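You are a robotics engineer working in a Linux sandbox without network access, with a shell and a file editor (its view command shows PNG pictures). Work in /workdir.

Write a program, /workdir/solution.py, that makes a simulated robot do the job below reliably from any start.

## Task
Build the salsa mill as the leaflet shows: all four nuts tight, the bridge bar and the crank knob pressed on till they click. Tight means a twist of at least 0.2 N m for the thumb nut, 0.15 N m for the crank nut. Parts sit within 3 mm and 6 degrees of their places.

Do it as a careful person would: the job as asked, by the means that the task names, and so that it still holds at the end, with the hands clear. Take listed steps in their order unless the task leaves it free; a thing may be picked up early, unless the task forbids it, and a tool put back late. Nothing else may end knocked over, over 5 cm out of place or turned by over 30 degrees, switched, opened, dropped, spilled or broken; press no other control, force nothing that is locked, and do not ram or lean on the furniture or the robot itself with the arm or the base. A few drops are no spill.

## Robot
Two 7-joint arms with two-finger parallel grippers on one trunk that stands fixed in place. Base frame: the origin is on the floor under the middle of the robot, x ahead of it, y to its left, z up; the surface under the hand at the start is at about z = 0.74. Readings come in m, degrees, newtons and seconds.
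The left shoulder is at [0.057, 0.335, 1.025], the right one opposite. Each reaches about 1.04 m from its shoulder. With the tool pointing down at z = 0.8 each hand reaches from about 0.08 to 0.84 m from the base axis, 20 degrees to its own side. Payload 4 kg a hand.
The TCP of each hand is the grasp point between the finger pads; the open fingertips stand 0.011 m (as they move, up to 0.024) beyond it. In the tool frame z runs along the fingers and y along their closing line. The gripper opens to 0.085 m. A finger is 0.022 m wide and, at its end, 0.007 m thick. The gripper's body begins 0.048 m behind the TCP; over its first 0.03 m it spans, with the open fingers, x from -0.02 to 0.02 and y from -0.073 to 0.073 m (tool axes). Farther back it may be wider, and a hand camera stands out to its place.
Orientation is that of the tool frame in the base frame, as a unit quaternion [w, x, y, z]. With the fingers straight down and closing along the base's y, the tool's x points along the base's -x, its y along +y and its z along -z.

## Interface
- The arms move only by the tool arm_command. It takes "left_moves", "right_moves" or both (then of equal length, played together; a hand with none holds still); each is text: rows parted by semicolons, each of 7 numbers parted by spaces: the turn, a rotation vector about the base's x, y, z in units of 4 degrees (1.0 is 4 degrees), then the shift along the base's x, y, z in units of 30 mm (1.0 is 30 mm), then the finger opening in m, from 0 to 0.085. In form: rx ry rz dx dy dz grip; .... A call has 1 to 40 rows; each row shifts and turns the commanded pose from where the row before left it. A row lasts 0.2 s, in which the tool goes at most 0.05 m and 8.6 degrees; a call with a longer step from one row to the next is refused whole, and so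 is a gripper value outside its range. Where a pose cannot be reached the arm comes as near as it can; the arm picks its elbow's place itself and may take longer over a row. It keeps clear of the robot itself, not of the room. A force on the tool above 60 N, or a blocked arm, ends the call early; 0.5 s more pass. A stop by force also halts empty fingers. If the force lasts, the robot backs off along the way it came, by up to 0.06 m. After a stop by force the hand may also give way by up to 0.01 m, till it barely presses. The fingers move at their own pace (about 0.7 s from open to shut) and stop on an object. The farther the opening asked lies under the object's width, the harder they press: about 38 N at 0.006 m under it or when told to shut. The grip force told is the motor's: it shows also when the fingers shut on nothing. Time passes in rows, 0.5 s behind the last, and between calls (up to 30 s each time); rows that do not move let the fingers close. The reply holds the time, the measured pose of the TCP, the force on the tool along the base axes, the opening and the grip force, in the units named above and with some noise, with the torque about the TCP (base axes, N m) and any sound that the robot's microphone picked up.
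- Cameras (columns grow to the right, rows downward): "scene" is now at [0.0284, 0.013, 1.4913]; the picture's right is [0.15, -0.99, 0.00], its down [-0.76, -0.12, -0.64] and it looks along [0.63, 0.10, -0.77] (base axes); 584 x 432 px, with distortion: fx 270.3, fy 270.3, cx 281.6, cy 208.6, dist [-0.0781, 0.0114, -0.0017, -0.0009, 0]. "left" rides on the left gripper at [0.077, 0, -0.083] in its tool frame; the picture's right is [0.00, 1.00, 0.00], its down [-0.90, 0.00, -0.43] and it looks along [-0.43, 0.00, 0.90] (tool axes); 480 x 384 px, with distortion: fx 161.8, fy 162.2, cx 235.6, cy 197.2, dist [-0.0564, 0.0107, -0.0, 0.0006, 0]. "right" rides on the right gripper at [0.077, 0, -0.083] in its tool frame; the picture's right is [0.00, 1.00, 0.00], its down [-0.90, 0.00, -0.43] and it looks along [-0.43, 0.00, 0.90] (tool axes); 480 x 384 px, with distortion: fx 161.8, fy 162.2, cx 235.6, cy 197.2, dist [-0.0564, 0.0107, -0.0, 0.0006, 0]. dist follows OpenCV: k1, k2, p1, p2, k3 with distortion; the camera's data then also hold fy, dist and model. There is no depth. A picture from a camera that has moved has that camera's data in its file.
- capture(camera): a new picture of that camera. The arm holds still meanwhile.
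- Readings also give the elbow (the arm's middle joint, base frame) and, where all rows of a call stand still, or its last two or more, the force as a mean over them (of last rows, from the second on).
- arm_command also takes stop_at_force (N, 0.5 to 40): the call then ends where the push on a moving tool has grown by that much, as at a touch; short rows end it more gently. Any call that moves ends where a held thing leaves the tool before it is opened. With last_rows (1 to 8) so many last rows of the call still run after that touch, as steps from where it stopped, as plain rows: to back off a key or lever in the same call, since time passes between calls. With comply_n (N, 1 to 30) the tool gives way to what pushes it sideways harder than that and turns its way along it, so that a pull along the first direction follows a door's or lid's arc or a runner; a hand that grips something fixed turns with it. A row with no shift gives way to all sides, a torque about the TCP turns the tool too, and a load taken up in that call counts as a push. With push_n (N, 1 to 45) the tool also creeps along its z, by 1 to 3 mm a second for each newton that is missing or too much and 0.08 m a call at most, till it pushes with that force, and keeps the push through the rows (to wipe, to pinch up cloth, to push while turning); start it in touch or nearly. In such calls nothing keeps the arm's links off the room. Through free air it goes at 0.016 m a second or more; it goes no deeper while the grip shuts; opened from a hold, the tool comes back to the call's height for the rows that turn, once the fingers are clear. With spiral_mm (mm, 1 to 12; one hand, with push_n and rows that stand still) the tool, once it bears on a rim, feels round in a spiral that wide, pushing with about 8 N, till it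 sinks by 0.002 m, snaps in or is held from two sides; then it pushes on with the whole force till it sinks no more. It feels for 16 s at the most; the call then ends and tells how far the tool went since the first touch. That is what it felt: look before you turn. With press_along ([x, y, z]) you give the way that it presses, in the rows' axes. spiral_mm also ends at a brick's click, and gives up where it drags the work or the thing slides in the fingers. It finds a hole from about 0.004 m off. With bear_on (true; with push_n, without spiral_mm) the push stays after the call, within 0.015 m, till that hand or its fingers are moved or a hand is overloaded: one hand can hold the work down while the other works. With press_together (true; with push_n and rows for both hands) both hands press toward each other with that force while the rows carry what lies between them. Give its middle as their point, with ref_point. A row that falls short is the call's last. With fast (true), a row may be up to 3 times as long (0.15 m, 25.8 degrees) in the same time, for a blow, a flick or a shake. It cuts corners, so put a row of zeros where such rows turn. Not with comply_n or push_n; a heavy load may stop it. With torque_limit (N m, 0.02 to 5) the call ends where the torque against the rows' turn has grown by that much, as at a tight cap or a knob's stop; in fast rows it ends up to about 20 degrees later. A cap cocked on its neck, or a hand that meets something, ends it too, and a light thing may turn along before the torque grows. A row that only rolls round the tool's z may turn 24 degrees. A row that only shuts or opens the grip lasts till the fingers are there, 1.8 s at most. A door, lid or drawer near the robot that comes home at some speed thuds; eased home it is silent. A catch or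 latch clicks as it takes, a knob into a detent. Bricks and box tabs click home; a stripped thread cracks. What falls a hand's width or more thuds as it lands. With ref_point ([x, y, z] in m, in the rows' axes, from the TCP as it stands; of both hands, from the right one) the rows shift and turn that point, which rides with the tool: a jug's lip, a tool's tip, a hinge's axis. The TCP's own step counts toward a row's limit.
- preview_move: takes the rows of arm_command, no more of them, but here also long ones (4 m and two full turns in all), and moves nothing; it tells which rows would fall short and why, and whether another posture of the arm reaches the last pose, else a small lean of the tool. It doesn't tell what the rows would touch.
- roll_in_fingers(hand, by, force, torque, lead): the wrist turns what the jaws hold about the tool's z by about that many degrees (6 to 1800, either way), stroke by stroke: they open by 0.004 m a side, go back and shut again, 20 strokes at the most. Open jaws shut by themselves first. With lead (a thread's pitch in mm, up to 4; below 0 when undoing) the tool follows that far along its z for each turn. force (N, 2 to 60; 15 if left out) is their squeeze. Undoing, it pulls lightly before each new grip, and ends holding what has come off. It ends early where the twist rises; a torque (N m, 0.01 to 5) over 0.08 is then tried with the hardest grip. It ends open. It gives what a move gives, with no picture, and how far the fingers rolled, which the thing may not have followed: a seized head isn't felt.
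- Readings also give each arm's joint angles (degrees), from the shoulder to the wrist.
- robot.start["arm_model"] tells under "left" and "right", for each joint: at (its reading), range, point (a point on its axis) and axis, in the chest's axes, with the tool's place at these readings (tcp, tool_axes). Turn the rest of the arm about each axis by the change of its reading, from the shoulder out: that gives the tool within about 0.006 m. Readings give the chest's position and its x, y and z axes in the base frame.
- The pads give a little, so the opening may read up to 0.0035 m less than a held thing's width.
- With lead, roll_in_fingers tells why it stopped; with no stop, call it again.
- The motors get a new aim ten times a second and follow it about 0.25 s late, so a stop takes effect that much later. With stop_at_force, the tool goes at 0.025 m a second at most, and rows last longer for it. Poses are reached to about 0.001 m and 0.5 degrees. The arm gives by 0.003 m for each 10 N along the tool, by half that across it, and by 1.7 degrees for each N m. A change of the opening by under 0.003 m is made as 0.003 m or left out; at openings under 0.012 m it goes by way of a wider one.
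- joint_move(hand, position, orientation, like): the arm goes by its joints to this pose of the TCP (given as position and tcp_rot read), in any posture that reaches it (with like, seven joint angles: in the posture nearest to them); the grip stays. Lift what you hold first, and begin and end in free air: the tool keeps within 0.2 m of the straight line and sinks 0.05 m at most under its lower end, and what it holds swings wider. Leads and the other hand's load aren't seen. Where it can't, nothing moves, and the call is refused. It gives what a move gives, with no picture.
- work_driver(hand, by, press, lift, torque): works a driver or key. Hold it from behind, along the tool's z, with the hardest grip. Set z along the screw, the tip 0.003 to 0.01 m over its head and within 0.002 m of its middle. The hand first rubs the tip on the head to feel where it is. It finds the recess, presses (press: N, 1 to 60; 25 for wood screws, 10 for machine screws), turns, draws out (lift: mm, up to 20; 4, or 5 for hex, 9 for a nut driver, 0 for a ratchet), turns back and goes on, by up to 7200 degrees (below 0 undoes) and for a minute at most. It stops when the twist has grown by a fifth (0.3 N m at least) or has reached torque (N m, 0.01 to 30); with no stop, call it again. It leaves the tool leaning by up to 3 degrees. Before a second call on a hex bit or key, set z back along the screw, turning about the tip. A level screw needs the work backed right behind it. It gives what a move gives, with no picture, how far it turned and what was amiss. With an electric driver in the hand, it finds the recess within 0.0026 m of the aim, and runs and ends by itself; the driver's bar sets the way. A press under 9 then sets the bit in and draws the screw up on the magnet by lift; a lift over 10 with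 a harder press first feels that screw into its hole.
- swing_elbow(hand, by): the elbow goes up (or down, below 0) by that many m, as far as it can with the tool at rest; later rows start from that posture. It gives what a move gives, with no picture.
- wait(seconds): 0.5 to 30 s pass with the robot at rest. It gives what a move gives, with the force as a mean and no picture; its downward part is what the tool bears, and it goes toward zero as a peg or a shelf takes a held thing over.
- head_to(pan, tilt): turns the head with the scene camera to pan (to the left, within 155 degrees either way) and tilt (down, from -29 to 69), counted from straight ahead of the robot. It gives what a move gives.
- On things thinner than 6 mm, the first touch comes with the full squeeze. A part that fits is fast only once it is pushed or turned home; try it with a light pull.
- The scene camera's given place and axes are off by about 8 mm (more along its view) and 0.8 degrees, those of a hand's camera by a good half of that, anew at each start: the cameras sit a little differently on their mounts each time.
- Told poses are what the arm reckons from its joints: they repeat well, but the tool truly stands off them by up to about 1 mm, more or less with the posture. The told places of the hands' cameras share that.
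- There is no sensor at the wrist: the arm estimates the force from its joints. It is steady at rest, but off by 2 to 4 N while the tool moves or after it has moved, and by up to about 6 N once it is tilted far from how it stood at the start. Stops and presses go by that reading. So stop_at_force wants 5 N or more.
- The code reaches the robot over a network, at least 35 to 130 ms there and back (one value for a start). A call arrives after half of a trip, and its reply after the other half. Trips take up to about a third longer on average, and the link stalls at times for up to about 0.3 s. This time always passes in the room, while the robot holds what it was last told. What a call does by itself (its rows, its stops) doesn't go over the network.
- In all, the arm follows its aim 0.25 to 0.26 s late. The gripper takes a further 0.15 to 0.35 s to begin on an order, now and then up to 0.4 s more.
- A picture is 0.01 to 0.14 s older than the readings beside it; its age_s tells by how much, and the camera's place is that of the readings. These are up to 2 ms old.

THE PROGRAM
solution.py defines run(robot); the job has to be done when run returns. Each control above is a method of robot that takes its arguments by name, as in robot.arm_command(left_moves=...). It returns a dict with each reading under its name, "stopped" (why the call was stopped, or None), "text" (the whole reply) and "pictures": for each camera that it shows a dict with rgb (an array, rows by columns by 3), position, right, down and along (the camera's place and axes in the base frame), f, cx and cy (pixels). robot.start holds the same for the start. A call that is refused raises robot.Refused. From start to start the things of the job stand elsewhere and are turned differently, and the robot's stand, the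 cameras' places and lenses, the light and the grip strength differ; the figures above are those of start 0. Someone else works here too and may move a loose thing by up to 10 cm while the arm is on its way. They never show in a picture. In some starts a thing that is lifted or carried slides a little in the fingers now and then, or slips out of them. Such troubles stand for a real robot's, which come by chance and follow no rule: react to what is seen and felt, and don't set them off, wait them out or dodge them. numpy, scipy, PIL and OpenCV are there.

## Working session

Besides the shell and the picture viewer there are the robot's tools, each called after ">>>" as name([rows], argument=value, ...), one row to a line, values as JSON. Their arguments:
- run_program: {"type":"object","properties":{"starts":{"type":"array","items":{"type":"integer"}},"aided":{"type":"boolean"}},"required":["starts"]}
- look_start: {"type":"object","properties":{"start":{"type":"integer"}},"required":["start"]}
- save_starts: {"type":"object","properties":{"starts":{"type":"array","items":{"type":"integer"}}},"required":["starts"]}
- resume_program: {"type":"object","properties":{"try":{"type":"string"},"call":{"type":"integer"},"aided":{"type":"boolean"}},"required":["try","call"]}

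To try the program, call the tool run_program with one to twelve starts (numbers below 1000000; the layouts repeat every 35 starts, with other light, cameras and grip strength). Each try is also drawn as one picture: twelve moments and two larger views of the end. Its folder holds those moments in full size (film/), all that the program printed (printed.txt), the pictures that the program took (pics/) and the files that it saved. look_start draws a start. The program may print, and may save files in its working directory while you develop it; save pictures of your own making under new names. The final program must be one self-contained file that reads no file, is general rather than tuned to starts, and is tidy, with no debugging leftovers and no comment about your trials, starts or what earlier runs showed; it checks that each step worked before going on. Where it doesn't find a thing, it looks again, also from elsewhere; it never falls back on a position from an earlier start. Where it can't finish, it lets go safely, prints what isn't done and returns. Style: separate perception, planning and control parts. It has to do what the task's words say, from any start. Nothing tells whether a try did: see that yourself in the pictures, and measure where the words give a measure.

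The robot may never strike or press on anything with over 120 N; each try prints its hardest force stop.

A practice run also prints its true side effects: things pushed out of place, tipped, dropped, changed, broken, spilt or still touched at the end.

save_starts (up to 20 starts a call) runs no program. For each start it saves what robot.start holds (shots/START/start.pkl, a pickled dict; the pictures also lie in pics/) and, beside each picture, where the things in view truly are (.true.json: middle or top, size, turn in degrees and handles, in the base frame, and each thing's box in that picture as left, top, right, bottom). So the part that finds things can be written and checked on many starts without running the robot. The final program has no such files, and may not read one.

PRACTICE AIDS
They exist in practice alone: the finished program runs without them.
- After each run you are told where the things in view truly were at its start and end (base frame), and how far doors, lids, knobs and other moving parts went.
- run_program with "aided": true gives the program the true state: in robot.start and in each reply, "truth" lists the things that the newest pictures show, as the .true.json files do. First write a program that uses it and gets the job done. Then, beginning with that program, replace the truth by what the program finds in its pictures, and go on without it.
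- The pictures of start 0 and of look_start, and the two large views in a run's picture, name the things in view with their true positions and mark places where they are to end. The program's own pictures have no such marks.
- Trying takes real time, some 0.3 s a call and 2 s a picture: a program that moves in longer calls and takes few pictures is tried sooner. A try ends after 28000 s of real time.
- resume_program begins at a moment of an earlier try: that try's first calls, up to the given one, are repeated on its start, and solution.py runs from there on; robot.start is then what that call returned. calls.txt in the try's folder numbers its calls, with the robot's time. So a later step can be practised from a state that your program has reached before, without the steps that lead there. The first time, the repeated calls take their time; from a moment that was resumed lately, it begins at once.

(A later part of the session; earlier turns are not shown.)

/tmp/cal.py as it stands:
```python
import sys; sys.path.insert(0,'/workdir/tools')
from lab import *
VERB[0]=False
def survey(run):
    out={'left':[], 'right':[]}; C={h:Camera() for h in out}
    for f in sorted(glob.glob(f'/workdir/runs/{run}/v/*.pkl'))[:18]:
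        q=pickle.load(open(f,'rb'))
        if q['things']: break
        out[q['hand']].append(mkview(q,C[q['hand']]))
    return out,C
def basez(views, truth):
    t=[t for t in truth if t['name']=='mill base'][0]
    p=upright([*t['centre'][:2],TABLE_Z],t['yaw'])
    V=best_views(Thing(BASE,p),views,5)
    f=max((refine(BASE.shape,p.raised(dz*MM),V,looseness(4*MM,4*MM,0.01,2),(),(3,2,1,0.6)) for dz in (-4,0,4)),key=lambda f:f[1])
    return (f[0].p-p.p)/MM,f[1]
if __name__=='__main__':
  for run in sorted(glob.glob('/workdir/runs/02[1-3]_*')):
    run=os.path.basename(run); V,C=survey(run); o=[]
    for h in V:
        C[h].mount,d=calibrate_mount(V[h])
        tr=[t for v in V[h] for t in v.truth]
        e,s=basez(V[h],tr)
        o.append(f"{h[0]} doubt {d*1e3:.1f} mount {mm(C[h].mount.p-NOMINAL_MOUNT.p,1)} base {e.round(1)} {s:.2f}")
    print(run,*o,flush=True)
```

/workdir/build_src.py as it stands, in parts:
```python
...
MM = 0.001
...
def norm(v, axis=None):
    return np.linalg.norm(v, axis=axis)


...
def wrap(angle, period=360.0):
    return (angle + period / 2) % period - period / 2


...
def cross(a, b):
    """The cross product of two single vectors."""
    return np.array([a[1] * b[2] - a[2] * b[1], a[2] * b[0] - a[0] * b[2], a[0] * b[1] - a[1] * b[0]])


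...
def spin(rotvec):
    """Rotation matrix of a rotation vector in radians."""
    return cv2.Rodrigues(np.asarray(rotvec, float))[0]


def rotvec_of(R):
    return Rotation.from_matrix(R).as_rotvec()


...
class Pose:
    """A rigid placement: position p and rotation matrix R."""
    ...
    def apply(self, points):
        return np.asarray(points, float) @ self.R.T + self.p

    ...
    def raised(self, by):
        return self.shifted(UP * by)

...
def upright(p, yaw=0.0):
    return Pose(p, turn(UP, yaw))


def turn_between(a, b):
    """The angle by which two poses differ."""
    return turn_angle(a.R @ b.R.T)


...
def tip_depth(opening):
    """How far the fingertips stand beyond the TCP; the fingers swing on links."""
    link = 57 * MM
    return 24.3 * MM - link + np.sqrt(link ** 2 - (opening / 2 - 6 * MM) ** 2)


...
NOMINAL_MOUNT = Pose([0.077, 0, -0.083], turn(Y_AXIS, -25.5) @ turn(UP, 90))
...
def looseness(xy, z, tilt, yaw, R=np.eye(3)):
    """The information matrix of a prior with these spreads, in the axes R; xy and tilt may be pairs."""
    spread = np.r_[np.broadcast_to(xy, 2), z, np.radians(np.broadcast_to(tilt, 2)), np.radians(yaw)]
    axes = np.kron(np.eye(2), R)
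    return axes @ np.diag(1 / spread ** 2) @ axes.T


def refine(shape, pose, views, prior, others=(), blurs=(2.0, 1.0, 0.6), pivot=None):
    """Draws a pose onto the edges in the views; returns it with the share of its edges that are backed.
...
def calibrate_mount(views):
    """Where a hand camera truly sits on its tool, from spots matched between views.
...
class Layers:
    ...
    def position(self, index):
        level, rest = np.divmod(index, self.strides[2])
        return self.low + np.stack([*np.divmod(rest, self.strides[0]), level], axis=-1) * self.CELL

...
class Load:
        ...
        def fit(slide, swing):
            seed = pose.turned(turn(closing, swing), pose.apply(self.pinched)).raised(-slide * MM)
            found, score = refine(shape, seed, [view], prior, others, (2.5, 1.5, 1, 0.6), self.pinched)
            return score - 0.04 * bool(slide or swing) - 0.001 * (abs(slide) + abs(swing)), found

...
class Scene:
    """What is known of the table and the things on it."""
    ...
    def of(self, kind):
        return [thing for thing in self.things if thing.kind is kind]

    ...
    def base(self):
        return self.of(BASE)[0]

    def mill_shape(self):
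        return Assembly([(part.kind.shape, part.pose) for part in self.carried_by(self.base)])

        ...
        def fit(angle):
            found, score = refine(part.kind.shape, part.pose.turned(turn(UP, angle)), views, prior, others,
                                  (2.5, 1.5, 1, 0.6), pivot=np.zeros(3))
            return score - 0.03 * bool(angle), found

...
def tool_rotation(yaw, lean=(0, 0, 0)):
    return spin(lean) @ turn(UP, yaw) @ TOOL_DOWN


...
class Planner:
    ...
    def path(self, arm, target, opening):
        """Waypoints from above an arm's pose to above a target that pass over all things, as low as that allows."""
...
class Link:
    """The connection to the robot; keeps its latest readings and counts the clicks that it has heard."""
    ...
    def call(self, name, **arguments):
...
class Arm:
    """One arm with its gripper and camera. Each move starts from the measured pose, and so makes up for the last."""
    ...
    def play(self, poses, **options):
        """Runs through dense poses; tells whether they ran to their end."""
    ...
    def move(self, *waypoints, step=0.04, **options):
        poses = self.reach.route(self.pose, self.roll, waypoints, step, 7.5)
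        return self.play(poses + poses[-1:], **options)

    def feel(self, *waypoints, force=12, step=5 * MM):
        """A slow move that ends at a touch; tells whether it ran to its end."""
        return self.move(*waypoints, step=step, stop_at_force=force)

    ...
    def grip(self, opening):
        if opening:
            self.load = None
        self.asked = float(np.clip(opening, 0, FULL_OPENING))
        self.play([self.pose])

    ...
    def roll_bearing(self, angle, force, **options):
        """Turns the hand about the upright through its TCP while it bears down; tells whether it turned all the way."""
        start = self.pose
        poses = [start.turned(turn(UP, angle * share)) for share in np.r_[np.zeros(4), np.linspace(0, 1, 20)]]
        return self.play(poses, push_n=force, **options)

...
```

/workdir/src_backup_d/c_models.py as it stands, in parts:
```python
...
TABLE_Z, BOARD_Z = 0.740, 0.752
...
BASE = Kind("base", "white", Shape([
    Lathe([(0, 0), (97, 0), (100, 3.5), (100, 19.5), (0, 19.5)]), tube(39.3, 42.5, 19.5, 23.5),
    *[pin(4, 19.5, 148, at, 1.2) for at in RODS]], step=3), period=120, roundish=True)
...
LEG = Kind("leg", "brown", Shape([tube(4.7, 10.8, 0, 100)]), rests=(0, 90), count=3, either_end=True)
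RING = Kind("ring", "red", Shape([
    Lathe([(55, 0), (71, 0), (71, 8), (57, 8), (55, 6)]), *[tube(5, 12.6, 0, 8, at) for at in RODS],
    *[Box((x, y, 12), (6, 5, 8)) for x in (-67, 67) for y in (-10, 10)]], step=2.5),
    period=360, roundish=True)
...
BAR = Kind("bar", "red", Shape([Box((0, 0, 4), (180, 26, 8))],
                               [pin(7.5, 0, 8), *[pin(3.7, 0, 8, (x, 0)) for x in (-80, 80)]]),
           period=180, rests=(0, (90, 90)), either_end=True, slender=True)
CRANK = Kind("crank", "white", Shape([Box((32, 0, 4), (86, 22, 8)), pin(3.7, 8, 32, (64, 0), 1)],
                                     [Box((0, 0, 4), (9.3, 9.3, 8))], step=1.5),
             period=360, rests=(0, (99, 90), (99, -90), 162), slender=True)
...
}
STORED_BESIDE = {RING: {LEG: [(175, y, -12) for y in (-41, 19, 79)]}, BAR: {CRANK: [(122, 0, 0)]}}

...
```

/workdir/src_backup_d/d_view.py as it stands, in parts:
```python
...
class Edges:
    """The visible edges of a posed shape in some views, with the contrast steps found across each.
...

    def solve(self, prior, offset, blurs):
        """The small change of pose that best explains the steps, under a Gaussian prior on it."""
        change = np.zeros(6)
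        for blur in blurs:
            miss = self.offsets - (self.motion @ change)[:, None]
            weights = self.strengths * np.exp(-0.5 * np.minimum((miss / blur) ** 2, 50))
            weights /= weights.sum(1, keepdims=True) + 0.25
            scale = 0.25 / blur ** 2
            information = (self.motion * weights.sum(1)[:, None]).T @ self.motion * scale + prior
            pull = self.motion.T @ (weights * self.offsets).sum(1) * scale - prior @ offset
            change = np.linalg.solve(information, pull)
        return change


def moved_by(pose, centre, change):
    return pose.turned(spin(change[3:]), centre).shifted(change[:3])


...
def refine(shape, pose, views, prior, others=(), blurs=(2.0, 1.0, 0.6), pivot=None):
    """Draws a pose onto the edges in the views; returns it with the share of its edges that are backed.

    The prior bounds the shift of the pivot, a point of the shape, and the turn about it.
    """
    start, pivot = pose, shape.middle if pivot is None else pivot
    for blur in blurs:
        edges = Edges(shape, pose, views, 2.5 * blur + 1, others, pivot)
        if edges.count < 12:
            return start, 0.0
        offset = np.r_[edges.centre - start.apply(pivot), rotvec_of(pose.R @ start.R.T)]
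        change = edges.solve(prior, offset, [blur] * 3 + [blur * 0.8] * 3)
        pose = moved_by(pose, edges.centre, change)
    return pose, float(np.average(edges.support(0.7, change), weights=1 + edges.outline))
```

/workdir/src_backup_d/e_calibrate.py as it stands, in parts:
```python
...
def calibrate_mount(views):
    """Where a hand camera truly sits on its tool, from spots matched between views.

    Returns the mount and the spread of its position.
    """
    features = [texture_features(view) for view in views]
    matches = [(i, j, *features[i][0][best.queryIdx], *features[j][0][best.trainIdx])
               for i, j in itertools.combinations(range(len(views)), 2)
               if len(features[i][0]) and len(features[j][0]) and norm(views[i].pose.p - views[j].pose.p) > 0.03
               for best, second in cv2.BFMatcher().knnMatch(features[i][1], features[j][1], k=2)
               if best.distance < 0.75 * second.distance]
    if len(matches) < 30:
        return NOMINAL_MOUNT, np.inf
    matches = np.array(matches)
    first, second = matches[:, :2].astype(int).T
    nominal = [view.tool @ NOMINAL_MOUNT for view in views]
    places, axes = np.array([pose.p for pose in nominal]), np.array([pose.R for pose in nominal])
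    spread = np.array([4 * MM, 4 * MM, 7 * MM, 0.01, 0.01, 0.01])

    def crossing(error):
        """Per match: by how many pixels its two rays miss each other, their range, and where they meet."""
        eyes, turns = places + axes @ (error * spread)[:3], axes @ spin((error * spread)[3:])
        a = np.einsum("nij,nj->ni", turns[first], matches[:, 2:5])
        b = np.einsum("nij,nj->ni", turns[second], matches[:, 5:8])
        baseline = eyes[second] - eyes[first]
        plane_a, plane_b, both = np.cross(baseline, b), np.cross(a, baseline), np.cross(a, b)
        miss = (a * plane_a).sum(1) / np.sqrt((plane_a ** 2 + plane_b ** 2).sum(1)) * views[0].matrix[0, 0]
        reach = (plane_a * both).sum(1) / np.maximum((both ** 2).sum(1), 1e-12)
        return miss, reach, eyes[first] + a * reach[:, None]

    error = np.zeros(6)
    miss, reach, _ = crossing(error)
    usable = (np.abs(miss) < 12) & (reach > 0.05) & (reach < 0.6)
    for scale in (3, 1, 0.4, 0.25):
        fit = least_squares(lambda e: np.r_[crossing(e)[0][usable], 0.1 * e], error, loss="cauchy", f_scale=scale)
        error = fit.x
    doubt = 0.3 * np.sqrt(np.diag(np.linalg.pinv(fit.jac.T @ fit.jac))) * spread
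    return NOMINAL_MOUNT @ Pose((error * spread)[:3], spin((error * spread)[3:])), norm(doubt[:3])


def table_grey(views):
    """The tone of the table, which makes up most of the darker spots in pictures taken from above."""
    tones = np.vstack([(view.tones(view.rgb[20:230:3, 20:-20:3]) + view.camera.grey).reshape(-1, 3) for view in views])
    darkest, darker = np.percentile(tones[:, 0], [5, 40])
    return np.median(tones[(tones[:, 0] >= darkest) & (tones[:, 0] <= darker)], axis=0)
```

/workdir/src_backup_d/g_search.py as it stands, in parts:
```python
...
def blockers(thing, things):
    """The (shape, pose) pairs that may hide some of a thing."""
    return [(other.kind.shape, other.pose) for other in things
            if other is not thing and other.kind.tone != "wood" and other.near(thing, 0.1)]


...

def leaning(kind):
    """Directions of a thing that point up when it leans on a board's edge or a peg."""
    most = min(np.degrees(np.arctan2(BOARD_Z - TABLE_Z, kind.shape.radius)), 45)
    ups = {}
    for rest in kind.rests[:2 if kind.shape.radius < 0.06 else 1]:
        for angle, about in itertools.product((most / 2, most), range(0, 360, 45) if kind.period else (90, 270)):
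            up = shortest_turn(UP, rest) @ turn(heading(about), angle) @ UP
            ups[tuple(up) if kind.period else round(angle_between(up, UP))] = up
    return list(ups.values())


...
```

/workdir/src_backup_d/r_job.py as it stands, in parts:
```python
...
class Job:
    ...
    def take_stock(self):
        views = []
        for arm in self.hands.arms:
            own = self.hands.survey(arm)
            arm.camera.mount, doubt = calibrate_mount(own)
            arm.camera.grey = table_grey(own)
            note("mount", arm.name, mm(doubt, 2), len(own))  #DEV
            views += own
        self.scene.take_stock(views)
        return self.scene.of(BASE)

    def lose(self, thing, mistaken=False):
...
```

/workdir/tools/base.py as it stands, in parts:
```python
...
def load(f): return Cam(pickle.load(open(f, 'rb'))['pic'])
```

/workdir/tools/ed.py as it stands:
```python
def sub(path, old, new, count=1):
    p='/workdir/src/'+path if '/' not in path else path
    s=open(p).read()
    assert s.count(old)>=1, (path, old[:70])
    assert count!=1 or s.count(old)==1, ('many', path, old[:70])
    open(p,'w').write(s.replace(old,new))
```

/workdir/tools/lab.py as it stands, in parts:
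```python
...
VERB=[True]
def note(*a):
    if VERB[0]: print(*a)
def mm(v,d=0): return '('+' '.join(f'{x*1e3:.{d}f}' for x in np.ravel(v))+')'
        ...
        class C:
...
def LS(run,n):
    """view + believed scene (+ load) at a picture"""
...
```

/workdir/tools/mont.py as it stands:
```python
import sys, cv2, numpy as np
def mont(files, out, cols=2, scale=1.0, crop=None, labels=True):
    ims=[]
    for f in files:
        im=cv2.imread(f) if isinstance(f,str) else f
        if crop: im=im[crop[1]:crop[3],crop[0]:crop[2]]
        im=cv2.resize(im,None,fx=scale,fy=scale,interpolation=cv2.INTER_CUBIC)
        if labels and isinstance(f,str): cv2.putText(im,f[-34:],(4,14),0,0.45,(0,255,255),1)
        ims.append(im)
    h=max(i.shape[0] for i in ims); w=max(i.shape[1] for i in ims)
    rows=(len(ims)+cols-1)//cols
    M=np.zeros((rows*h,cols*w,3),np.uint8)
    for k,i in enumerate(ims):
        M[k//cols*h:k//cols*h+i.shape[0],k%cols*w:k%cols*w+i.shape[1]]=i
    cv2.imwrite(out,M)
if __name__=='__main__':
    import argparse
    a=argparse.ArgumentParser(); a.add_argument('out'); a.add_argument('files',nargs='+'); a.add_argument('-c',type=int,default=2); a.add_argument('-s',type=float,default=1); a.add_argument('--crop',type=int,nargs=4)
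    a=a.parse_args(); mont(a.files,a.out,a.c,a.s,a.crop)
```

```bash
cd /workdir; python3 - <<'E'
import sys; sys.path.insert(0,'tools')
from ed import sub
sub('d_view.py','''    def solve(self, prior, offset, blurs):
        """The small change of pose that best explains the steps, under a Gaussian prior on it."""
        change = np.zeros(6)
        for blur in blurs:
            miss = self.offsets - (self.motion @ change)[:, None]
            weights = self.strengths * np.exp(-0.5 * np.minimum((miss / blur) ** 2, 50))
            weights /= weights.sum(1, keepdims=True) + 0.25
            scale = 0.25 / blur ** 2
            information = (self.motion * weights.sum(1)[:, None]).T @ self.motion * scale + prior
            pull = self.motion.T @ (weights * self.offsets).sum(1) * scale - prior @ offset
            change = np.linalg.solve(information, pull)
        return change
''','''
def best_change(motion, offsets, strengths, prior, so_far, blur):
    """The small change that best brings edges onto their contrast steps, under a Gaussian prior on all change."""
    change = np.zeros(len(prior))
    for width in [blur] * 3 + [blur * 0.8] * 3:
        miss = offsets - (motion @ change)[:, None]
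        weights = strengths * np.exp(-0.5 * np.minimum((miss / width) ** 2, 50))
        weights /= weights.sum(1, keepdims=True) + 0.25
        scale = 0.25 / width ** 2
        information = (motion * weights.sum(1)[:, None]).T @ motion * scale + prior
        change = np.linalg.solve(information, motion.T @ (weights * offsets).sum(1) * scale - prior @ so_far)
    return change
''')
sub('d_view.py','''        offset = np.r_[edges.centre - start.apply(pivot), rotvec_of(pose.R @ start.R.T)]
        change = edges.solve(prior, offset, [blur] * 3 + [blur * 0.8] * 3)
''','''        so_far = np.r_[edges.centre - start.apply(pivot), rotvec_of(pose.R @ start.R.T)]
        change = best_change(edges.motion, edges.offsets, edges.strengths, prior, so_far, blur)
''')
sub('c_models.py','''STORED_BESIDE =''','''STORED_AT = {BASE: TABLE_Z, LEG: BOARD_Z, RING: BOARD_Z + 0.012, BAR: BOARD_Z + 0.012, CRANK: BOARD_Z + 0.012}
STORED_BESIDE =''')
sub('g_search.py','''def leaning(kind):''','''def sharpen_mount(views, things):
    """Corrects where a camera sits on its tool, from those things in its views that stand at a known height."""
    camera = views[0].camera
    anchors = [thing for thing in things if thing.kind in STORED_AT and thing.pose.tilt < 3
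               and abs(thing.pose.p[2] - STORED_AT[thing.kind]) < 0.01]
    poses = [upright([*thing.pose.p[:2], STORED_AT[thing.kind]], thing.pose.yaw) for thing in anchors]
    prior = np.diag(np.r_[2 * MM, 2 * MM, 5 * MM, [0.005] * 3, np.tile([3 * MM, 3 * MM, 0.05], len(anchors))] ** -2)
    so_far = np.zeros(len(prior))
    for blur in (4, 3, 2, 1.2, 0.8, 0.6):
        found = []
        for (i, thing), view in itertools.product(enumerate(anchors), views):
            edges = Edges(thing.kind.shape, poses[i], [view], 2.5 * blur + 1, blockers(thing, things))
            if edges.count:
                per_shift, per_turn = np.hsplit(edges.motion, 2)
                per_turn = per_turn + np.cross(edges.centre - view.pose.p, per_shift)
                motion = np.zeros((edges.count, len(prior)))
                motion[:, :6] = -np.c_[per_shift @ view.tool.R, per_turn @ view.tool.R]
                motion[:, 6 + 3 * i:9 + 3 * i] = edges.motion[:, [0, 1, 5]]
                found.append((motion, edges.offsets, edges.strengths))
        if not found:
            return
        change = best_change(*map(np.concatenate, zip(*found)), prior, so_far, blur)
        so_far += change
        camera.mount = moved_by(camera.mount, camera.mount.p, change)
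        poses = [moved_by(pose, pose.apply(thing.kind.shape.middle), np.array([x, y, 0, 0, 0, yaw]))
                 for thing, pose, (x, y, yaw) in zip(anchors, poses, change[6:].reshape(-1, 3))]
    note("sharpened", len(anchors), mm(so_far[:3], 1), np.degrees(so_far[3:6]).round(2))  #DEV


def leaning(kind):''')
sub('d_view.py','''spin(change[3:]), centre)''','''spin(change[3:6]), centre)''')
E
grep -n "\.solve(" src/*.py tools/*.py | head
cat > /tmp/cal3.py <<'E'
exec(open('/tmp/cal.py').read().split("if __name__")[0])
import time
def later(run,h):
    """close views of the untouched mill: error of the base's fit in single views"""
    out=[]
    for f in sorted(glob.glob(f'/workdir/runs/{run}/v/*.pkl'))[18:]:
        q=pickle.load(open(f,'rb'))
        if q['hand']==h and not q['load']: out.append(q)
    return out
for run in sorted(glob.glob('/workdir/runs/02[1-3]_*'))[int(sys.argv[1])::2]:
    run=os.path.basename(run); V,C=survey(run); o=[]
    n=int(sorted(glob.glob(f'/workdir/runs/{run}/v/*.pkl'))[18][-8:-4]); _,S,_=LS(run,n)
    for h in V:
        C[h].mount,d=calibrate_mount(V[h]); m0=C[h].mount
        tr=[t for v in V[h] for t in v.truth]
        e0,s0=basez(V[h],tr); t0=time.time()
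        sharpen_mount(V[h],S.things); t0=time.time()-t0
        e,s=basez(V[h],tr)
        o.append(f"| {h[0]} d{mm(C[h].mount.p-m0.p,1)} {turn_between(m0,C[h].mount):.2f} z {e0[2]:.1f} {s0:.2f} -> {e.round(1)} {s:.2f}")
        pickle.dump((m0.p,m0.R,C[h].mount.p,C[h].mount.R),open(f'/tmp/mount_{run}_{h}.pkl','wb'))
    print(run,*o,f'{t0:.0f}s',flush=True)
E
export OMP_NUM_THREADS=1; (python3 /tmp/cal3.py 0 > /tmp/o0 2>&1 & python3 /tmp/cal3.py 1 > /tmp/o1 2>&1; wait); sort /tmp/o0 /tmp/o1 | tail -30
```

```text
src/d_view.py:150:        change = np.linalg.solve(information, motion.T @ (weights * offsets).sum(1) * scale - prior @ so_far)
tools/base.py:32:    return np.linalg.solve(A, b)
tools/lab.py:42:            x=np.linalg.solve((J*w.sum(1)[:,None]).T@J+np.diag([1e-3,1e6 if fixz else 1e-1]),J.T@(w*e.offsets).sum(1))
021_start11 | l d(0.9 -0.6 0.8) 0.16 z -0.0 0.70 -> [-0.3 -0.7 -1.1] 0.76 | r d(0.4 -0.8 -1.8) 0.34 z -4.8 0.68 -> [-0.1  0.6 -1. ] 0.68 1s
021_start12 | l d(-0.0 -0.3 0.1) 0.05 z -1.2 0.74 -> [ 0.3  0.1 -1.2] 0.74 | r d(0.1 0.0 -0.1) 0.06 z -0.2 0.74 -> [ 0.4  0.2 -0.4] 0.75 1s
021_start13 | l d(1.2 0.4 0.4) 0.20 z -1.3 0.71 -> [-0.5  0.1 -1.3] 0.72 | r d(-0.4 -0.1 -0.6) 0.10 z -1.3 0.74 -> [ 1.   0.8 -1. ] 0.75 1s
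021_start18 | l d(1.0 0.1 0.3) 0.21 z -1.2 0.73 -> [ 0.3 -0.6 -0.7] 0.74 | r d(1.0 0.1 -0.3) 0.12 z -1.1 0.66 -> [-0.1 -1.6 -0.7] 0.68 1s
021_start2 | l d(1.3 0.2 1.3) 0.24 z 0.3 0.64 -> [ 0.8 -0.7 -0.6] 0.65 | r d(0.9 -0.3 1.1) 0.16 z 0.7 0.67 -> [-0.8  0.   0.2] 0.69 1s
022_start11 | l d(1.5 -0.4 1.5) 0.14 z 1.0 0.66 -> [-0.3 -0.6 -1.2] 0.75 | r d(0.4 -1.0 -2.2) 0.34 z -5.0 0.67 -> [-0.1  0.4 -0.9] 0.69 1s
022_start12 | l d(0.4 -0.5 -0.7) 0.07 z -1.9 0.72 -> [ 0.3  0.  -1.2] 0.75 | r d(0.4 0.0 -0.4) 0.03 z -0.6 0.74 -> [ 0.4  0.3 -0.4] 0.75 1s
022_start37 | l d(1.1 0.1 0.5) 0.16 z -0.0 0.62 -> [ 0.2 -1.1 -0.6] 0.67 | r d(0.9 -0.1 0.4) 0.21 z -1.5 0.69 -> [-0.8  0.6 -0.3] 0.67 1s
022_start45 | l d(0.5 -0.1 -1.2) 0.10 z -1.6 0.65 -> [ 0.1  0.6 -0.3] 0.66 | r d(-0.1 -0.8 0.6) 0.15 z 0.6 0.68 -> [ 0.9  1.2 -0.6] 0.70 1s
022_start48 | l d(1.2 -0.0 1.7) 0.15 z 1.2 0.73 -> [ 1.  -1.5 -0.7] 0.76 | r d(-0.0 0.1 -0.1) 0.03 z -0.1 0.72 -> [ 1.3  0.4 -0.1] 0.72 1s
022_start49 | l d(-1.0 0.0 -0.2) 0.25 z 0.1 0.72 -> [ 0.  -0.  -0.6] 0.73 | r d(0.7 -0.6 1.4) 0.16 z 0.8 0.64 -> [ 0.3  0.6 -0.4] 0.65 1s
023_start11 | l d(1.7 -0.3 1.1) 0.17 z 0.3 0.69 -> [-0.2 -0.6 -1.1] 0.77 | r d(1.1 -1.1 -1.4) 0.43 z -4.4 0.69 -> [-0.2  0.5 -1.2] 0.69 1s
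023_start20 | l d(0.2 -0.1 -1.0) 0.06 z -1.8 0.67 -> [-0.3  0.  -0.6] 0.68 | r d(1.0 0.3 -0.5) 0.16 z -1.5 0.72 -> [ 0.3  1.1 -0.7] 0.72 1s
023_start21 | l d(0.3 0.2 -1.0) 0.03 z -1.7 0.68 -> [-0.4  0.3 -0.7] 0.69 | r d(1.2 -0.4 1.0) 0.19 z 0.5 0.74 -> [ 0.3  0.8 -0.7] 0.76 1s
023_start22 | l d(-0.5 -0.1 -1.4) 0.14 z -1.8 0.77 -> [ 1.   0.  -0.9] 0.78 | r d(-0.2 -0.2 -0.2) 0.07 z -1.0 0.71 -> [ 0.5  0.6 -1. ] 0.72 1s
023_start23 | l d(0.7 -0.4 0.7) 0.15 z -0.3 0.71 -> [-1.2  0.8 -0.9] 0.72 | r d(0.3 1.0 -1.2) 0.09 z -1.4 0.71 -> [ 0.3  0.5 -0.3] 0.74 1s
023_start24 | l d(-1.9 0.9 -5.2) 0.37 z -5.6 0.65 -> [-0.1 -0.  -1. ] 0.73 | r d(0.8 0.6 -0.8) 0.09 z -1.7 0.74 -> [ 0.5  0.5 -0.8] 0.78 1s
023_start46 | l d(1.3 0.0 0.3) 0.13 z -0.1 0.68 -> [ 0.4 -0.8 -0.7] 0.73 | r d(1.9 -0.9 0.4) 0.34 z 0.0 0.60 -> [ 0.6 -0.7 -0.2] 0.61 1s
```

```bash
cd /workdir; cat > /tmp/cal4.py <<'E'
import sys; sys.path.insert(0,'/workdir/tools')
from lab import *
VERB[0]=False
for run in sorted(glob.glob('/workdir/runs/02[23]_*'))[int(sys.argv[1])::2]:
    run=os.path.basename(run); ns=[int(f[-8:-4]) for f in sorted(glob.glob(f'/workdir/runs/{run}/v/*.pkl'))[18:]]
    R={'left':[],'right':[]}
    for a,b in zip(ns,ns[1:]):
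        if b-a>5: continue
        va,S,La=LS(run,a); vb,_,Lb=LS(run,b)
        if La or Lb or va.arm!=vb.arm or norm(va.tool.p[:2]-S.base.pose.p[:2])>0.1 or turn_between(va.tool,vb.tool)<40 or len(R[va.arm])>=8: continue
        m=pickle.load(open(f'/tmp/mount_{run}_{va.arm}.pkl','rb')); row=[]
        for k in (0,2):
            va.camera.mount=vb.camera.mount=Pose(m[k],m[k+1]); sh=S.mill_shape(); p0=upright([*S.base.pose.p[:2],TABLE_Z],S.base.pose.yaw)
            p,s=refine(sh,p0,[va,vb],looseness(3*MM,3*MM,0.001,2),(),(3,2,1,.6))
            q=[refine(sh,p,[v],looseness(3*MM,3*MM,0.001,2),(),(2,1,.6))[0].p for v in (va,vb)]
            row+=[s,(p.p[2]-TABLE_Z)/MM,norm((q[0]-q[1])[:2])/MM]
        R[va.arm].append(row)
    print(run,*[f"| {h[0]}{len(r)} {np.median(r,0).round(2)}" for h,r in R.items() if r],flush=True)
E
export OMP_NUM_THREADS=1; (python3 /tmp/cal4.py 0 > /tmp/o0 2>&1 & python3 /tmp/cal4.py 1 > /tmp/o1 2>&1; wait); sort /tmp/o0 /tmp/o1 | tail -30
```

```text
022_start11 | l8 [ 0.58  0.58  2.15  0.65 -1.53  0.41]
022_start12 | l8 [ 0.74 -1.88  0.93  0.75 -1.42  0.4 ] | r2 [ 0.59 -0.14  0.5   0.58  0.03  0.66]
022_start37 | l8 [ 0.59 -0.08  1.18  0.62 -0.51  0.23] | r1 [0.56 0.74 0.2  0.57 0.33 0.38]
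022_start45 | l8 [ 0.59 -1.83  0.8   0.61 -0.67  0.45] | r5 [0.56 0.92 1.48 0.6  0.14 0.72]
022_start48 | l8 [ 0.71  0.26  1.18  0.75 -1.14  0.28] | r8 [0.6  0.38 0.52 0.59 0.4  0.64]
022_start49 | l8 [ 0.59 -0.26  0.55  0.59 -0.69  0.48] | r8 [ 0.64  0.71  0.67  0.64 -0.18  0.3 ]
023_start11 | l8 [ 0.63 -0.14  1.55  0.67 -1.2   0.4 ]
023_start20 | l8 [ 0.67 -1.08  0.67  0.68 -0.32  0.31] | r2 [ 0.55 -0.49  0.34  0.55 -0.1   0.49]
023_start21 | l8 [ 0.7  -1.47  0.8   0.71 -0.63  0.36] | r1 [0.56 1.46 1.68 0.59 0.3  0.79]
023_start22 | l8 [ 0.75 -2.13  0.66  0.76 -1.23  0.34] | r8 [ 0.61 -0.25  0.51  0.61 -0.15  0.43]
023_start23 | l8 [ 0.7  -0.43  0.84  0.73 -0.81  0.48] | r6 [ 0.54 -0.51  1.54  0.56  0.1   0.86]
023_start24 | l8 [ 0.68 -5.96  1.32  0.73 -1.56  0.57]
023_start46 | l8 [ 0.59 -0.26  1.62  0.65 -0.74  0.37]
```

```bash
cd /workdir; python3 - <<'E'
import sys; sys.path.insert(0,'tools')
from ed import sub
sub('r_job.py','''        views = []
        for arm in self.hands.arms:
            own = self.hands.survey(arm)
            arm.camera.mount, doubt = calibrate_mount(own)
            arm.camera.grey = table_grey(own)
            note("mount", arm.name, mm(doubt, 2), len(own))  #DEV
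            views += own
        self.scene.take_stock(views)
        return self.scene.of(BASE)
''','''        """Surveys the table; the things found at first serve to calibrate the cameras for a second search."""
        left, right = map(self.hands.survey, self.hands.arms)
        for arm, views in zip(self.hands.arms, (left, right)):
            arm.camera.mount, arm.camera.grey = calibrate_mount(views), table_grey(views)
        self.scene.take_stock(left + right)
        for views in (left, right):
            sharpen_mount(views, self.scene.things)
        self.scene.take_stock(left + right)
        return self.scene.of(BASE)
''')
sub('e_calibrate.py','''    """Where a hand camera truly sits on its tool, from spots matched between views.

    Returns the mount and the spread of its position.
    """''','''    """Where a hand camera sits on its tool, roughly, from spots matched between views."""''')
sub('e_calibrate.py','return NOMINAL_MOUNT, np.inf','return NOMINAL_MOUNT')
sub('e_calibrate.py','''        fit = least_squares(lambda e: np.r_[crossing(e)[0][usable], 0.1 * e], error, loss="cauchy", f_scale=scale)
        error = fit.x
    doubt = 0.3 * np.sqrt(np.diag(np.linalg.pinv(fit.jac.T @ fit.jac))) * spread
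    return NOMINAL_MOUNT @ Pose((error * spread)[:3], spin((error * spread)[3:])), norm(doubt[:3])''','''        error = least_squares(lambda e: np.r_[crossing(e)[0][usable], 0.1 * e], error, loss="cauchy", f_scale=scale).x
    return NOMINAL_MOUNT @ Pose((error * spread)[:3], spin((error * spread)[3:]))''')
sub('e_calibrate.py','''        """Per match: by how many pixels its two rays miss each other, their range, and where they meet."""''','''        """Per match: by how many pixels its two rays miss each other, and at what range."""''')
sub('e_calibrate.py','''        reach = (plane_a * both).sum(1) / np.maximum((both ** 2).sum(1), 1e-12)
        return miss, reach, eyes[first] + a * reach[:, None]''','''        return miss, (plane_a * both).sum(1) / np.maximum((both ** 2).sum(1), 1e-12)''')
sub('e_calibrate.py','miss, reach, _ = crossing(error)','miss, reach = crossing(error)')
E
cat > /tmp/x_push.py <<'E'

def run(robot):
    link = Link(robot); Scene(); arm = Arm(link, "left")
    nuts = [t for t in robot.start['truth'] if t['name'] == 'thumb nut' and t['tilt'] < 2]
    print([(t['centre'], t['foot_top_z']) for t in nuts])
    t = min(nuts, key=lambda t: t['centre'][1] + t['centre'][0])
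    tool = Pose([*t['centre'][:2], t['foot_top_z'][0] + 0.007 + tip_depth(0.038)], tool_rotation(180))
    def say(w): print(f'{w:22s}', mm(arm.pose.p - tool.p, 1), round(wrap(arm.pose.yaw - tool.yaw)), arm.force, mm(arm.opening, 1))
    def home():
        arm.asked = 0.038; arm.move(tool.raised(0.06)); arm.move(tool.raised(0.02)); arm.feel(tool); say('home')
    def rows(spec, **o):
        r = link.call('arm_command', left_moves='; '.join(f'0 0 {a / 4} 0 0 0 {g}' for a, g in spec), **o); return r['stopped']
    arm.asked = 0.038; arm.move(tool.raised(0.15)); home()
    arm.grip(0); arm.roll_bearing(0, 20, bear_on=True); say('A bear'); arm.roll_bearing(-40, 20); say('A roll'); arm.grip(0.038); say('A open')
    arm.play([arm.pose] * 3); say('A still'); arm.move(arm.pose.raised(0.03)); say('A up30'); home()
    arm.grip(0); arm.roll_bearing(-40, 20); say('B roll'); arm.grip(0.038); say('B open')
    arm.move(arm.pose.raised(0.03)); say('B up30'); home()
    arm.grip(0); print(rows([(0, 0)] * 6 + [(-8, 0)] * 5 + [(0, .038)] * 3 + [(10, .038)] * 4, push_n=20)); arm.asked = 0.038; say('C stroke')
    arm.move(arm.pose.raised(0.03)); say('C up30'); home()
    arm.grip(0); arm.roll_bearing(0, 20, bear_on=True); say('D bear')
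    print(rows([(0, 0)] * 4 + [(-8, 0)] * 5 + [(0, .038)] * 3 + [(10, .038)] * 4, push_n=20)); arm.asked = 0.038; say('D stroke')
    arm.move(arm.pose.raised(0.03)); say('D up30'); home()
    arm.grip(0); arm.roll_bearing(0, 20, bear_on=True); say('E bear'); arm.grip(0.038); say('E open')
    arm.move(arm.pose.raised(0.03)); say('E up30'); home()
    arm.move(tool.raised(0.15))
E
tools/mk.sh dev /tmp/x_push.py
```

```text
built
```

>>> run_program(starts=[22], aided=true)

```text
start 22: the program ran to its end; ended at 90 s after 41 calls; force stops 0; side effects: none; picture: runs/024_start22/film.png
truly, at the start (base frame, m): mill base middle [0.683, 0.033, 0.814], turned -92.0 degrees; catch bowl middle [0.523, 0.247, 0.781], turned 28.0 degrees; mill leg middle [0.78, 0.215, 0.802], turned -90.0 degrees; mill leg middle [0.72, 0.215, 0.802], turned -90.0 degrees; mill leg middle [0.66, 0.215, 0.802], turned -90.0 degrees; carrier ring middle [0.712, 0.39, 0.772], turned -90.0 degrees; hopper middle [0.737, -0.19, 0.789], turned -90.0 degrees; sieve disc middle [0.593, -0.142, 0.765], turned -90.0 degrees; paddle rotor middle [0.625, -0.457, 0.783], turned -82.0 degrees; coil spring middle [0.539, -0.289, 0.763], turned 63.0 degrees; crank arm middle [0.5, -0.334, 0.78], turned -90.0 degrees; thumb nut middle [0.453, 0.381, 0.748], turned -5.0 degrees; thumb nut middle [0.656, 0.512, 0.748], turned 93.0 degrees; thumb nut middle [0.702, 0.27, 0.76], turned 117.0 degrees; bridge bar middle [0.5, -0.18, 0.768], turned -90.0 degrees; crank nut middle [0.794, -0.326, 0.76], turned -167.0 degrees
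truly, at the end (base frame, m): mill base middle [0.683, 0.033, 0.814], turned -92.0 degrees; catch bowl middle [0.526, 0.251, 0.781], turned 27.0 degrees; mill leg middle [0.783, 0.214, 0.802], turned -91.0 degrees; mill leg middle [0.723, 0.216, 0.802], turned -91.0 degrees; mill leg middle [0.663, 0.217, 0.802], turned -91.0 degrees; carrier ring middle [0.717, 0.391, 0.772], turned -91.0 degrees; hopper middle [0.737, -0.19, 0.789], turned -90.0 degrees; sieve disc middle [0.593, -0.142, 0.765], turned -90.0 degrees; paddle rotor middle [0.625, -0.457, 0.783], turned -82.0 degrees; coil spring middle [0.539, -0.289, 0.763], turned 63.0 degrees; crank arm middle [0.5, -0.334, 0.78], turned -90.0 degrees; thumb nut middle [0.468, 0.381, 0.748], turned -149.0 degrees; thumb nut middle [0.656, 0.512, 0.748], turned 93.0 degrees; thumb nut middle [0.706, 0.271, 0.76], turned 116.0 degrees; bridge bar middle [0.5, -0.18, 0.768], turned -90.0 degrees; crank nut middle [0.794, -0.326, 0.76], turned -167.0 degrees
[([0.453, 0.381, 0.748], [0.74, 0.756]), ([0.656, 0.512, 0.748], [0.74, 0.756]), ([0.702, 0.27, 0.76], [0.752, 0.768])]
home                   (0.8 0.2 0.6) 90 [0.8 0.4 1.8] (38.4)
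A bear                 (1.0 0.3 0.4) 53 [-2.8  0.5 19.3] (26.0)
A roll                 (3.1 0.4 -0.6) 37 [-2. -1. 21.] (25.6)
A open                 (2.1 0.3 -1.1) 0 [-1.2 -0.8 -1.3] (38.4)
A still                (2.1 0.3 -1.1) 0 [-1.4 -0.9 -1.3] (38.4)
A up30                 (0.9 -0.1 20.3) 0 [ 2.   0.3 -1.8] (38.4)
home                   (0.4 -0.4 0.2) 127 [0.3 0.4 1.5] (38.4)
B roll                 (3.8 0.5 -1.0) 37 [-0.1  0.3 20.3] (25.2)
B open                 (3.3 0.2 -1.5) 53 [-1.3 -1.  -0.8] (38.0)
B up30                 (0.3 0.5 19.3) 40 [ 0.  -1.1 -0.6] (38.0)
home                   (1.1 0.3 0.0) -113 [-0.7 -1.4  1.1] (38.0)
None
C stroke               (8.5 2.6 -7.0) 90 [ 5.2  2.9 18.9] (36.8)
C up30                 (0.5 0.4 11.7) -180 [ 1.4  0.4 -2.5] (38.7)
home                   (0.5 -0.1 0.7) -90 [ 0.1 -1.3  2. ] (38.7)
D bear                 (0.7 0.0 0.6) 53 [-4.5 -1.2 19.7] (25.2)
None
D stroke               (7.2 1.7 -7.0) 64 [ 4.1  1.  20.6] (38.7)
D up30                 (0.0 0.2 12.4) -180 [-0.4 -1.2 -3. ] (38.0)
home                   (-0.5 0.4 -0.2) -74 [ 0.1 -1.   0.2] (38.0)
E bear                 (-0.9 0.2 0.2) -53 [-8.  -0.2 20.1] (23.1)
E open                 (1.4 -0.4 -6.9) 0 [-0.8 -0.2  5.7] (37.6)
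E up30                 (0.2 -0.4 21.5) -127 [-0.3 -1.  -1.4] (37.6)
home                   (0.0 -0.2 0.1) -127 [-0.5  0.6  1. ] (37.6)
```

```bash
cd /workdir; cat tools/sm.py; grep -h "spiral_\|spir=" runs/02[0-3]_*/trace.txt | cut -c1-420 | head -4
```

```text
# summary of oddities: sm.py RUN [starts]
import sys,glob,re,os
run=sys.argv[1]
for d in sorted(glob.glob(f'/workdir/runs/{run}_start*'),key=lambda d:int(d.split('start')[1])):
    if sys.argv[2:] and d.split('start')[1] not in sys.argv[2:]: continue
    out=[];last=None;cur=''
    for l in open(d+'/trace.txt'):
        m=re.match(r'== #(\d+) \[.*?\] (.*)',l); o=None
        if m:
            n,t=m[1],m[2].strip()
            if t.startswith('SETBACK'): o='!'+t[8:].replace('the ','')
            elif t.startswith('plan'):
                k=re.match(r'plan (.*) (left|right) (seat|aside) ([\d.]+) lean \[(\d+), (\d+)',t); cur=k[1]
                if k[3]=='aside' or float(k[4])>4: o=f'{k[1]} {k[2][0]} {k[3]} c{k[4]} l{k[5]}/{k[6]}'
            elif t.startswith('spiral'): o=f'{cur} '+t
            elif t.startswith(('regain','unwind')): o=t[:12]
            elif t.startswith('drag'): o='drag'
            elif t.startswith('still there'):
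                k=re.match(r'still there (.*) ([\d.]+) \(',t)
                if float(k[2])<0.48: o='still '+t[12:]
            elif t.startswith('in hand'):
                k=re.match(r'in hand (.*) (-?[\d.]+) (\d+) \((.*)\) \[(.*)\]',t)
                if float(k[2])<0.48 or max(abs(float(x)) for x in k[4].split())>4 or max(abs(float(x)) for x in k[5].split())>9: o='hand '+re.sub(r'\.\d?(?=[ )\]])','',re.sub(' +',' ',t[8:]))
            elif t.startswith('mill'):
                k=re.match(r'mill ([\d.]+) \((.*?)\) (\S+)',t)
                if float(k[1])<0.46 or max(abs(float(x)) for x in k[2].split())>3.2 and last!='drag': o='mill '+k[1]+' ('+k[2]+')'
            elif t.startswith('sits'):
                k=re.match(r'sits (.*?) ([\d.]+) \(',t)
                if float(k[2])<0.46: o=t.split('[')[0]
            elif t.startswith('inspected'):
                v=float(t.split()[-1])
                if 0.8<v<8: o='insp '+t[10:].split('(')[0]+t.split('off')[1]
            elif t.startswith('nut'):
                k=re.match(r'nut ([\d.]+) \((.*?)\)',t)
                if float(k[1])<0.48 or float(k[2].split()[2])>1.2: o=t
            elif t.startswith(('crank yaw','pressed','X ')): o=t
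        else:
            n=l.split()[0][1:]
            if 'heard' in l: o='['+re.search(r'heard: ([^\']*)',l)[1]+']'
            elif 'preview' in l: o='short'
            elif 'out of reach' in l: o='oor'
            elif 'blocked' in l or '60 N' in l: o='BLOCKED'
        if o and o!=last: out.append(f'{n}:{o}'); last=o
    print(d.split('/')[-1],' | '.join(out)[:int(os.environ.get('W',1300))]); print()
#355 t=842 l arm_3 push=10 spir=3.0 pres=[0, 0, -1] p=(502.1 4.3 903.5) F=[-0.3, -0.7, 0.7] Tz=0.03 w=25.3 q=[28, 39, -16, 79, 13, 62, 0] ['the left tool went since the first touch: [0.0, 0.0013, -0.0116]', 'stopped in row 3 (left hand): it sank and bears again, or is held from two sides; the commanded pose is now the measured one']
#613 t=1690 r arm_3 push=10 spir=3.0 pres=[0, 0, -1] p=(562.1 55.3 926.4) F=[0.0, 1.0, 1.3] Tz=0.02 w=26.0 q=[35, 50, -5, 52, 4, 78, 33] ['the right tool went since the first touch: [0.0005, -0.0042, -0.0117]', 'stopped in row 3 (right hand): it sank and bears again, or is held from two sides; the commanded pose is now the measured one']
#429 t=1178 l arm_3 push=10 spir=3.0 pres=[0, 0, -1] p=(635.6 63.3 903.3) F=[-5.5, 2.6, 8.1] Tz=-0.07 w=25.2 q=[34, 52, 22, 54, -15, 76, -62] ['the left tool went since the first touch: [0.0055, 0.0023, -0.0012]']
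#743 t=1977 l arm_3 push=10 spir=3.0 pres=[0, 0, -1] p=(576.8 6.3 927.0) F=[11.1, 1.2, 5.4] Tz=-0.73 w=25.9 q=[32, 47, 1, 57, -2, 77, 29] ['the left tool went since the first touch: [-0.0046, 0.0024, -0.0002]']
```

```bash
cd /workdir; sed -i "s/elif t.startswith(('crank yaw','pressed','X ')): o=t/elif t.startswith(('crank yaw','pressed')): o=t/" tools/sm.py; W=1500 python3 tools/sm.py 023 11 20 21 22 23
```

```text
023_start11 185:hand leg 0 6 (-0 -0 -4) [-0 0 -0 ] | 294:thumb nut l seat c5.8 l26/60 | 312:thumb nut spiral (-0.4 4.2 -2.5) | 500:mill 0.67 (0.9 0.6 -3.4) | 513:mill 0.62 (-0.3 -0.7 3.8) | 535:mill 0.7 (0.3 0.4 -3.6) | 548:mill 0.61 (-0.5 -1.1 3.4) | 575:bar spiral (1.0 -1.7 -0.2) | 598:[snap] | 621:mill 0.66 (0.4 1.2 -3.8) | 634:mill 0.65 (-0.5 -1.3 4.1) | 642:crank nut r seat c6.5 l21/30 | 654:!crank nut slipped out of fingers | 802:mill 0.4 (2.7 4.7 -1.7) | 802:nut 0.77 (2.3 2.9 2.3) | 806:mill 0.63 (0.2 3.8 1.1) | 866:knob r aside c5.8 l6/6 | 905:mill 0.69 (-1.6 1.3 -4.2) | 917:mill 0.67 (1.1 -1.8 3.5) | 929:[snap] | 936:crank yaw 13.2 stray (1.5 -1.3 0.0) | 953:crank yaw 13.0 stray (0.5 0.2 0.0) | 967:crank yaw 3.0 stray (0.5 0.2 0.0) | 981:crank yaw 0.6 stray (0.4 0.1 0.0)

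023_start20 3:unwind left  | 75:bowl l aside c0.3 l0/0 | 105:drag | 157:spring l aside c0.2 l0/0 | 186:drag | 508:thumb nut spiral (-1.4 -1.1 -1.9) | 678:spring spiral (-3.2 -0.8 -2.6) | 715:bar spiral (-0.8 0.1 -0.1) | 744:[snap] | 987:crank yaw -11.0 stray (-0.6 -2.2 0.0) | 1004:crank yaw -11.4 stray (0.1 -1.2 0.0) | 1018:crank yaw -1.0 stray (0.1 -1.2 0.0)

023_start21 66:drag | 543:rotor r aside c8.3 l13/15 | 570:short | 571:rotor r seat c4.2 l45/45 | 572:short | 572:rotor r seat c4.3 l47/45 | 667:bar spiral (-2.1 0.8 0.3) | 693:[snap] | 860:crank yaw -2.4 stray (-0.2 -1.4 0.0) | 877:crank yaw -3.8 stray (-0.4 -1.3 0.0) | 891:crank yaw -0.7 stray (-0.3 -1.5 0.0)

023_start22 67:drag | 137:bowl spiral (-4.4 -1.6 3.4) | 139:hand bowl 0.64 6 (-0 -0 -4) [-0 0 -0] | 501:[thud] | 501:!sieve slipped out of fingers | 672:[snap] | 699:crank spiral (0.0 -1.2 -1.5) | 1074:knob r aside c6.6 l6/6 | 1143:[snap] | 1150:crank yaw 7.4 stray (0.8 -2.1 0.0) | 1169:crank yaw 7.7 stray (0.7 0.0 0.0) | 1183:crank yaw 0.7 stray (0.7 0.2 0.0)

023_start23 74:bowl l aside c0.3 l0/0 | 103:drag | 672:bar spiral (-1.7 -2.1 0.7) | 699:[snap] | 1107:hand knob 0.59 24 (-0 0 0) [-0 14 -0 ] | 1110:hand knob 0 24 (-0 0 0) [ 1 -14 0] | 1144:[snap] | 1151:crank yaw 0.6 stray (1.9 -2.6 0.0) | 1168:crank yaw 0.0 stray (0.0 -0.8 0.0)
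```

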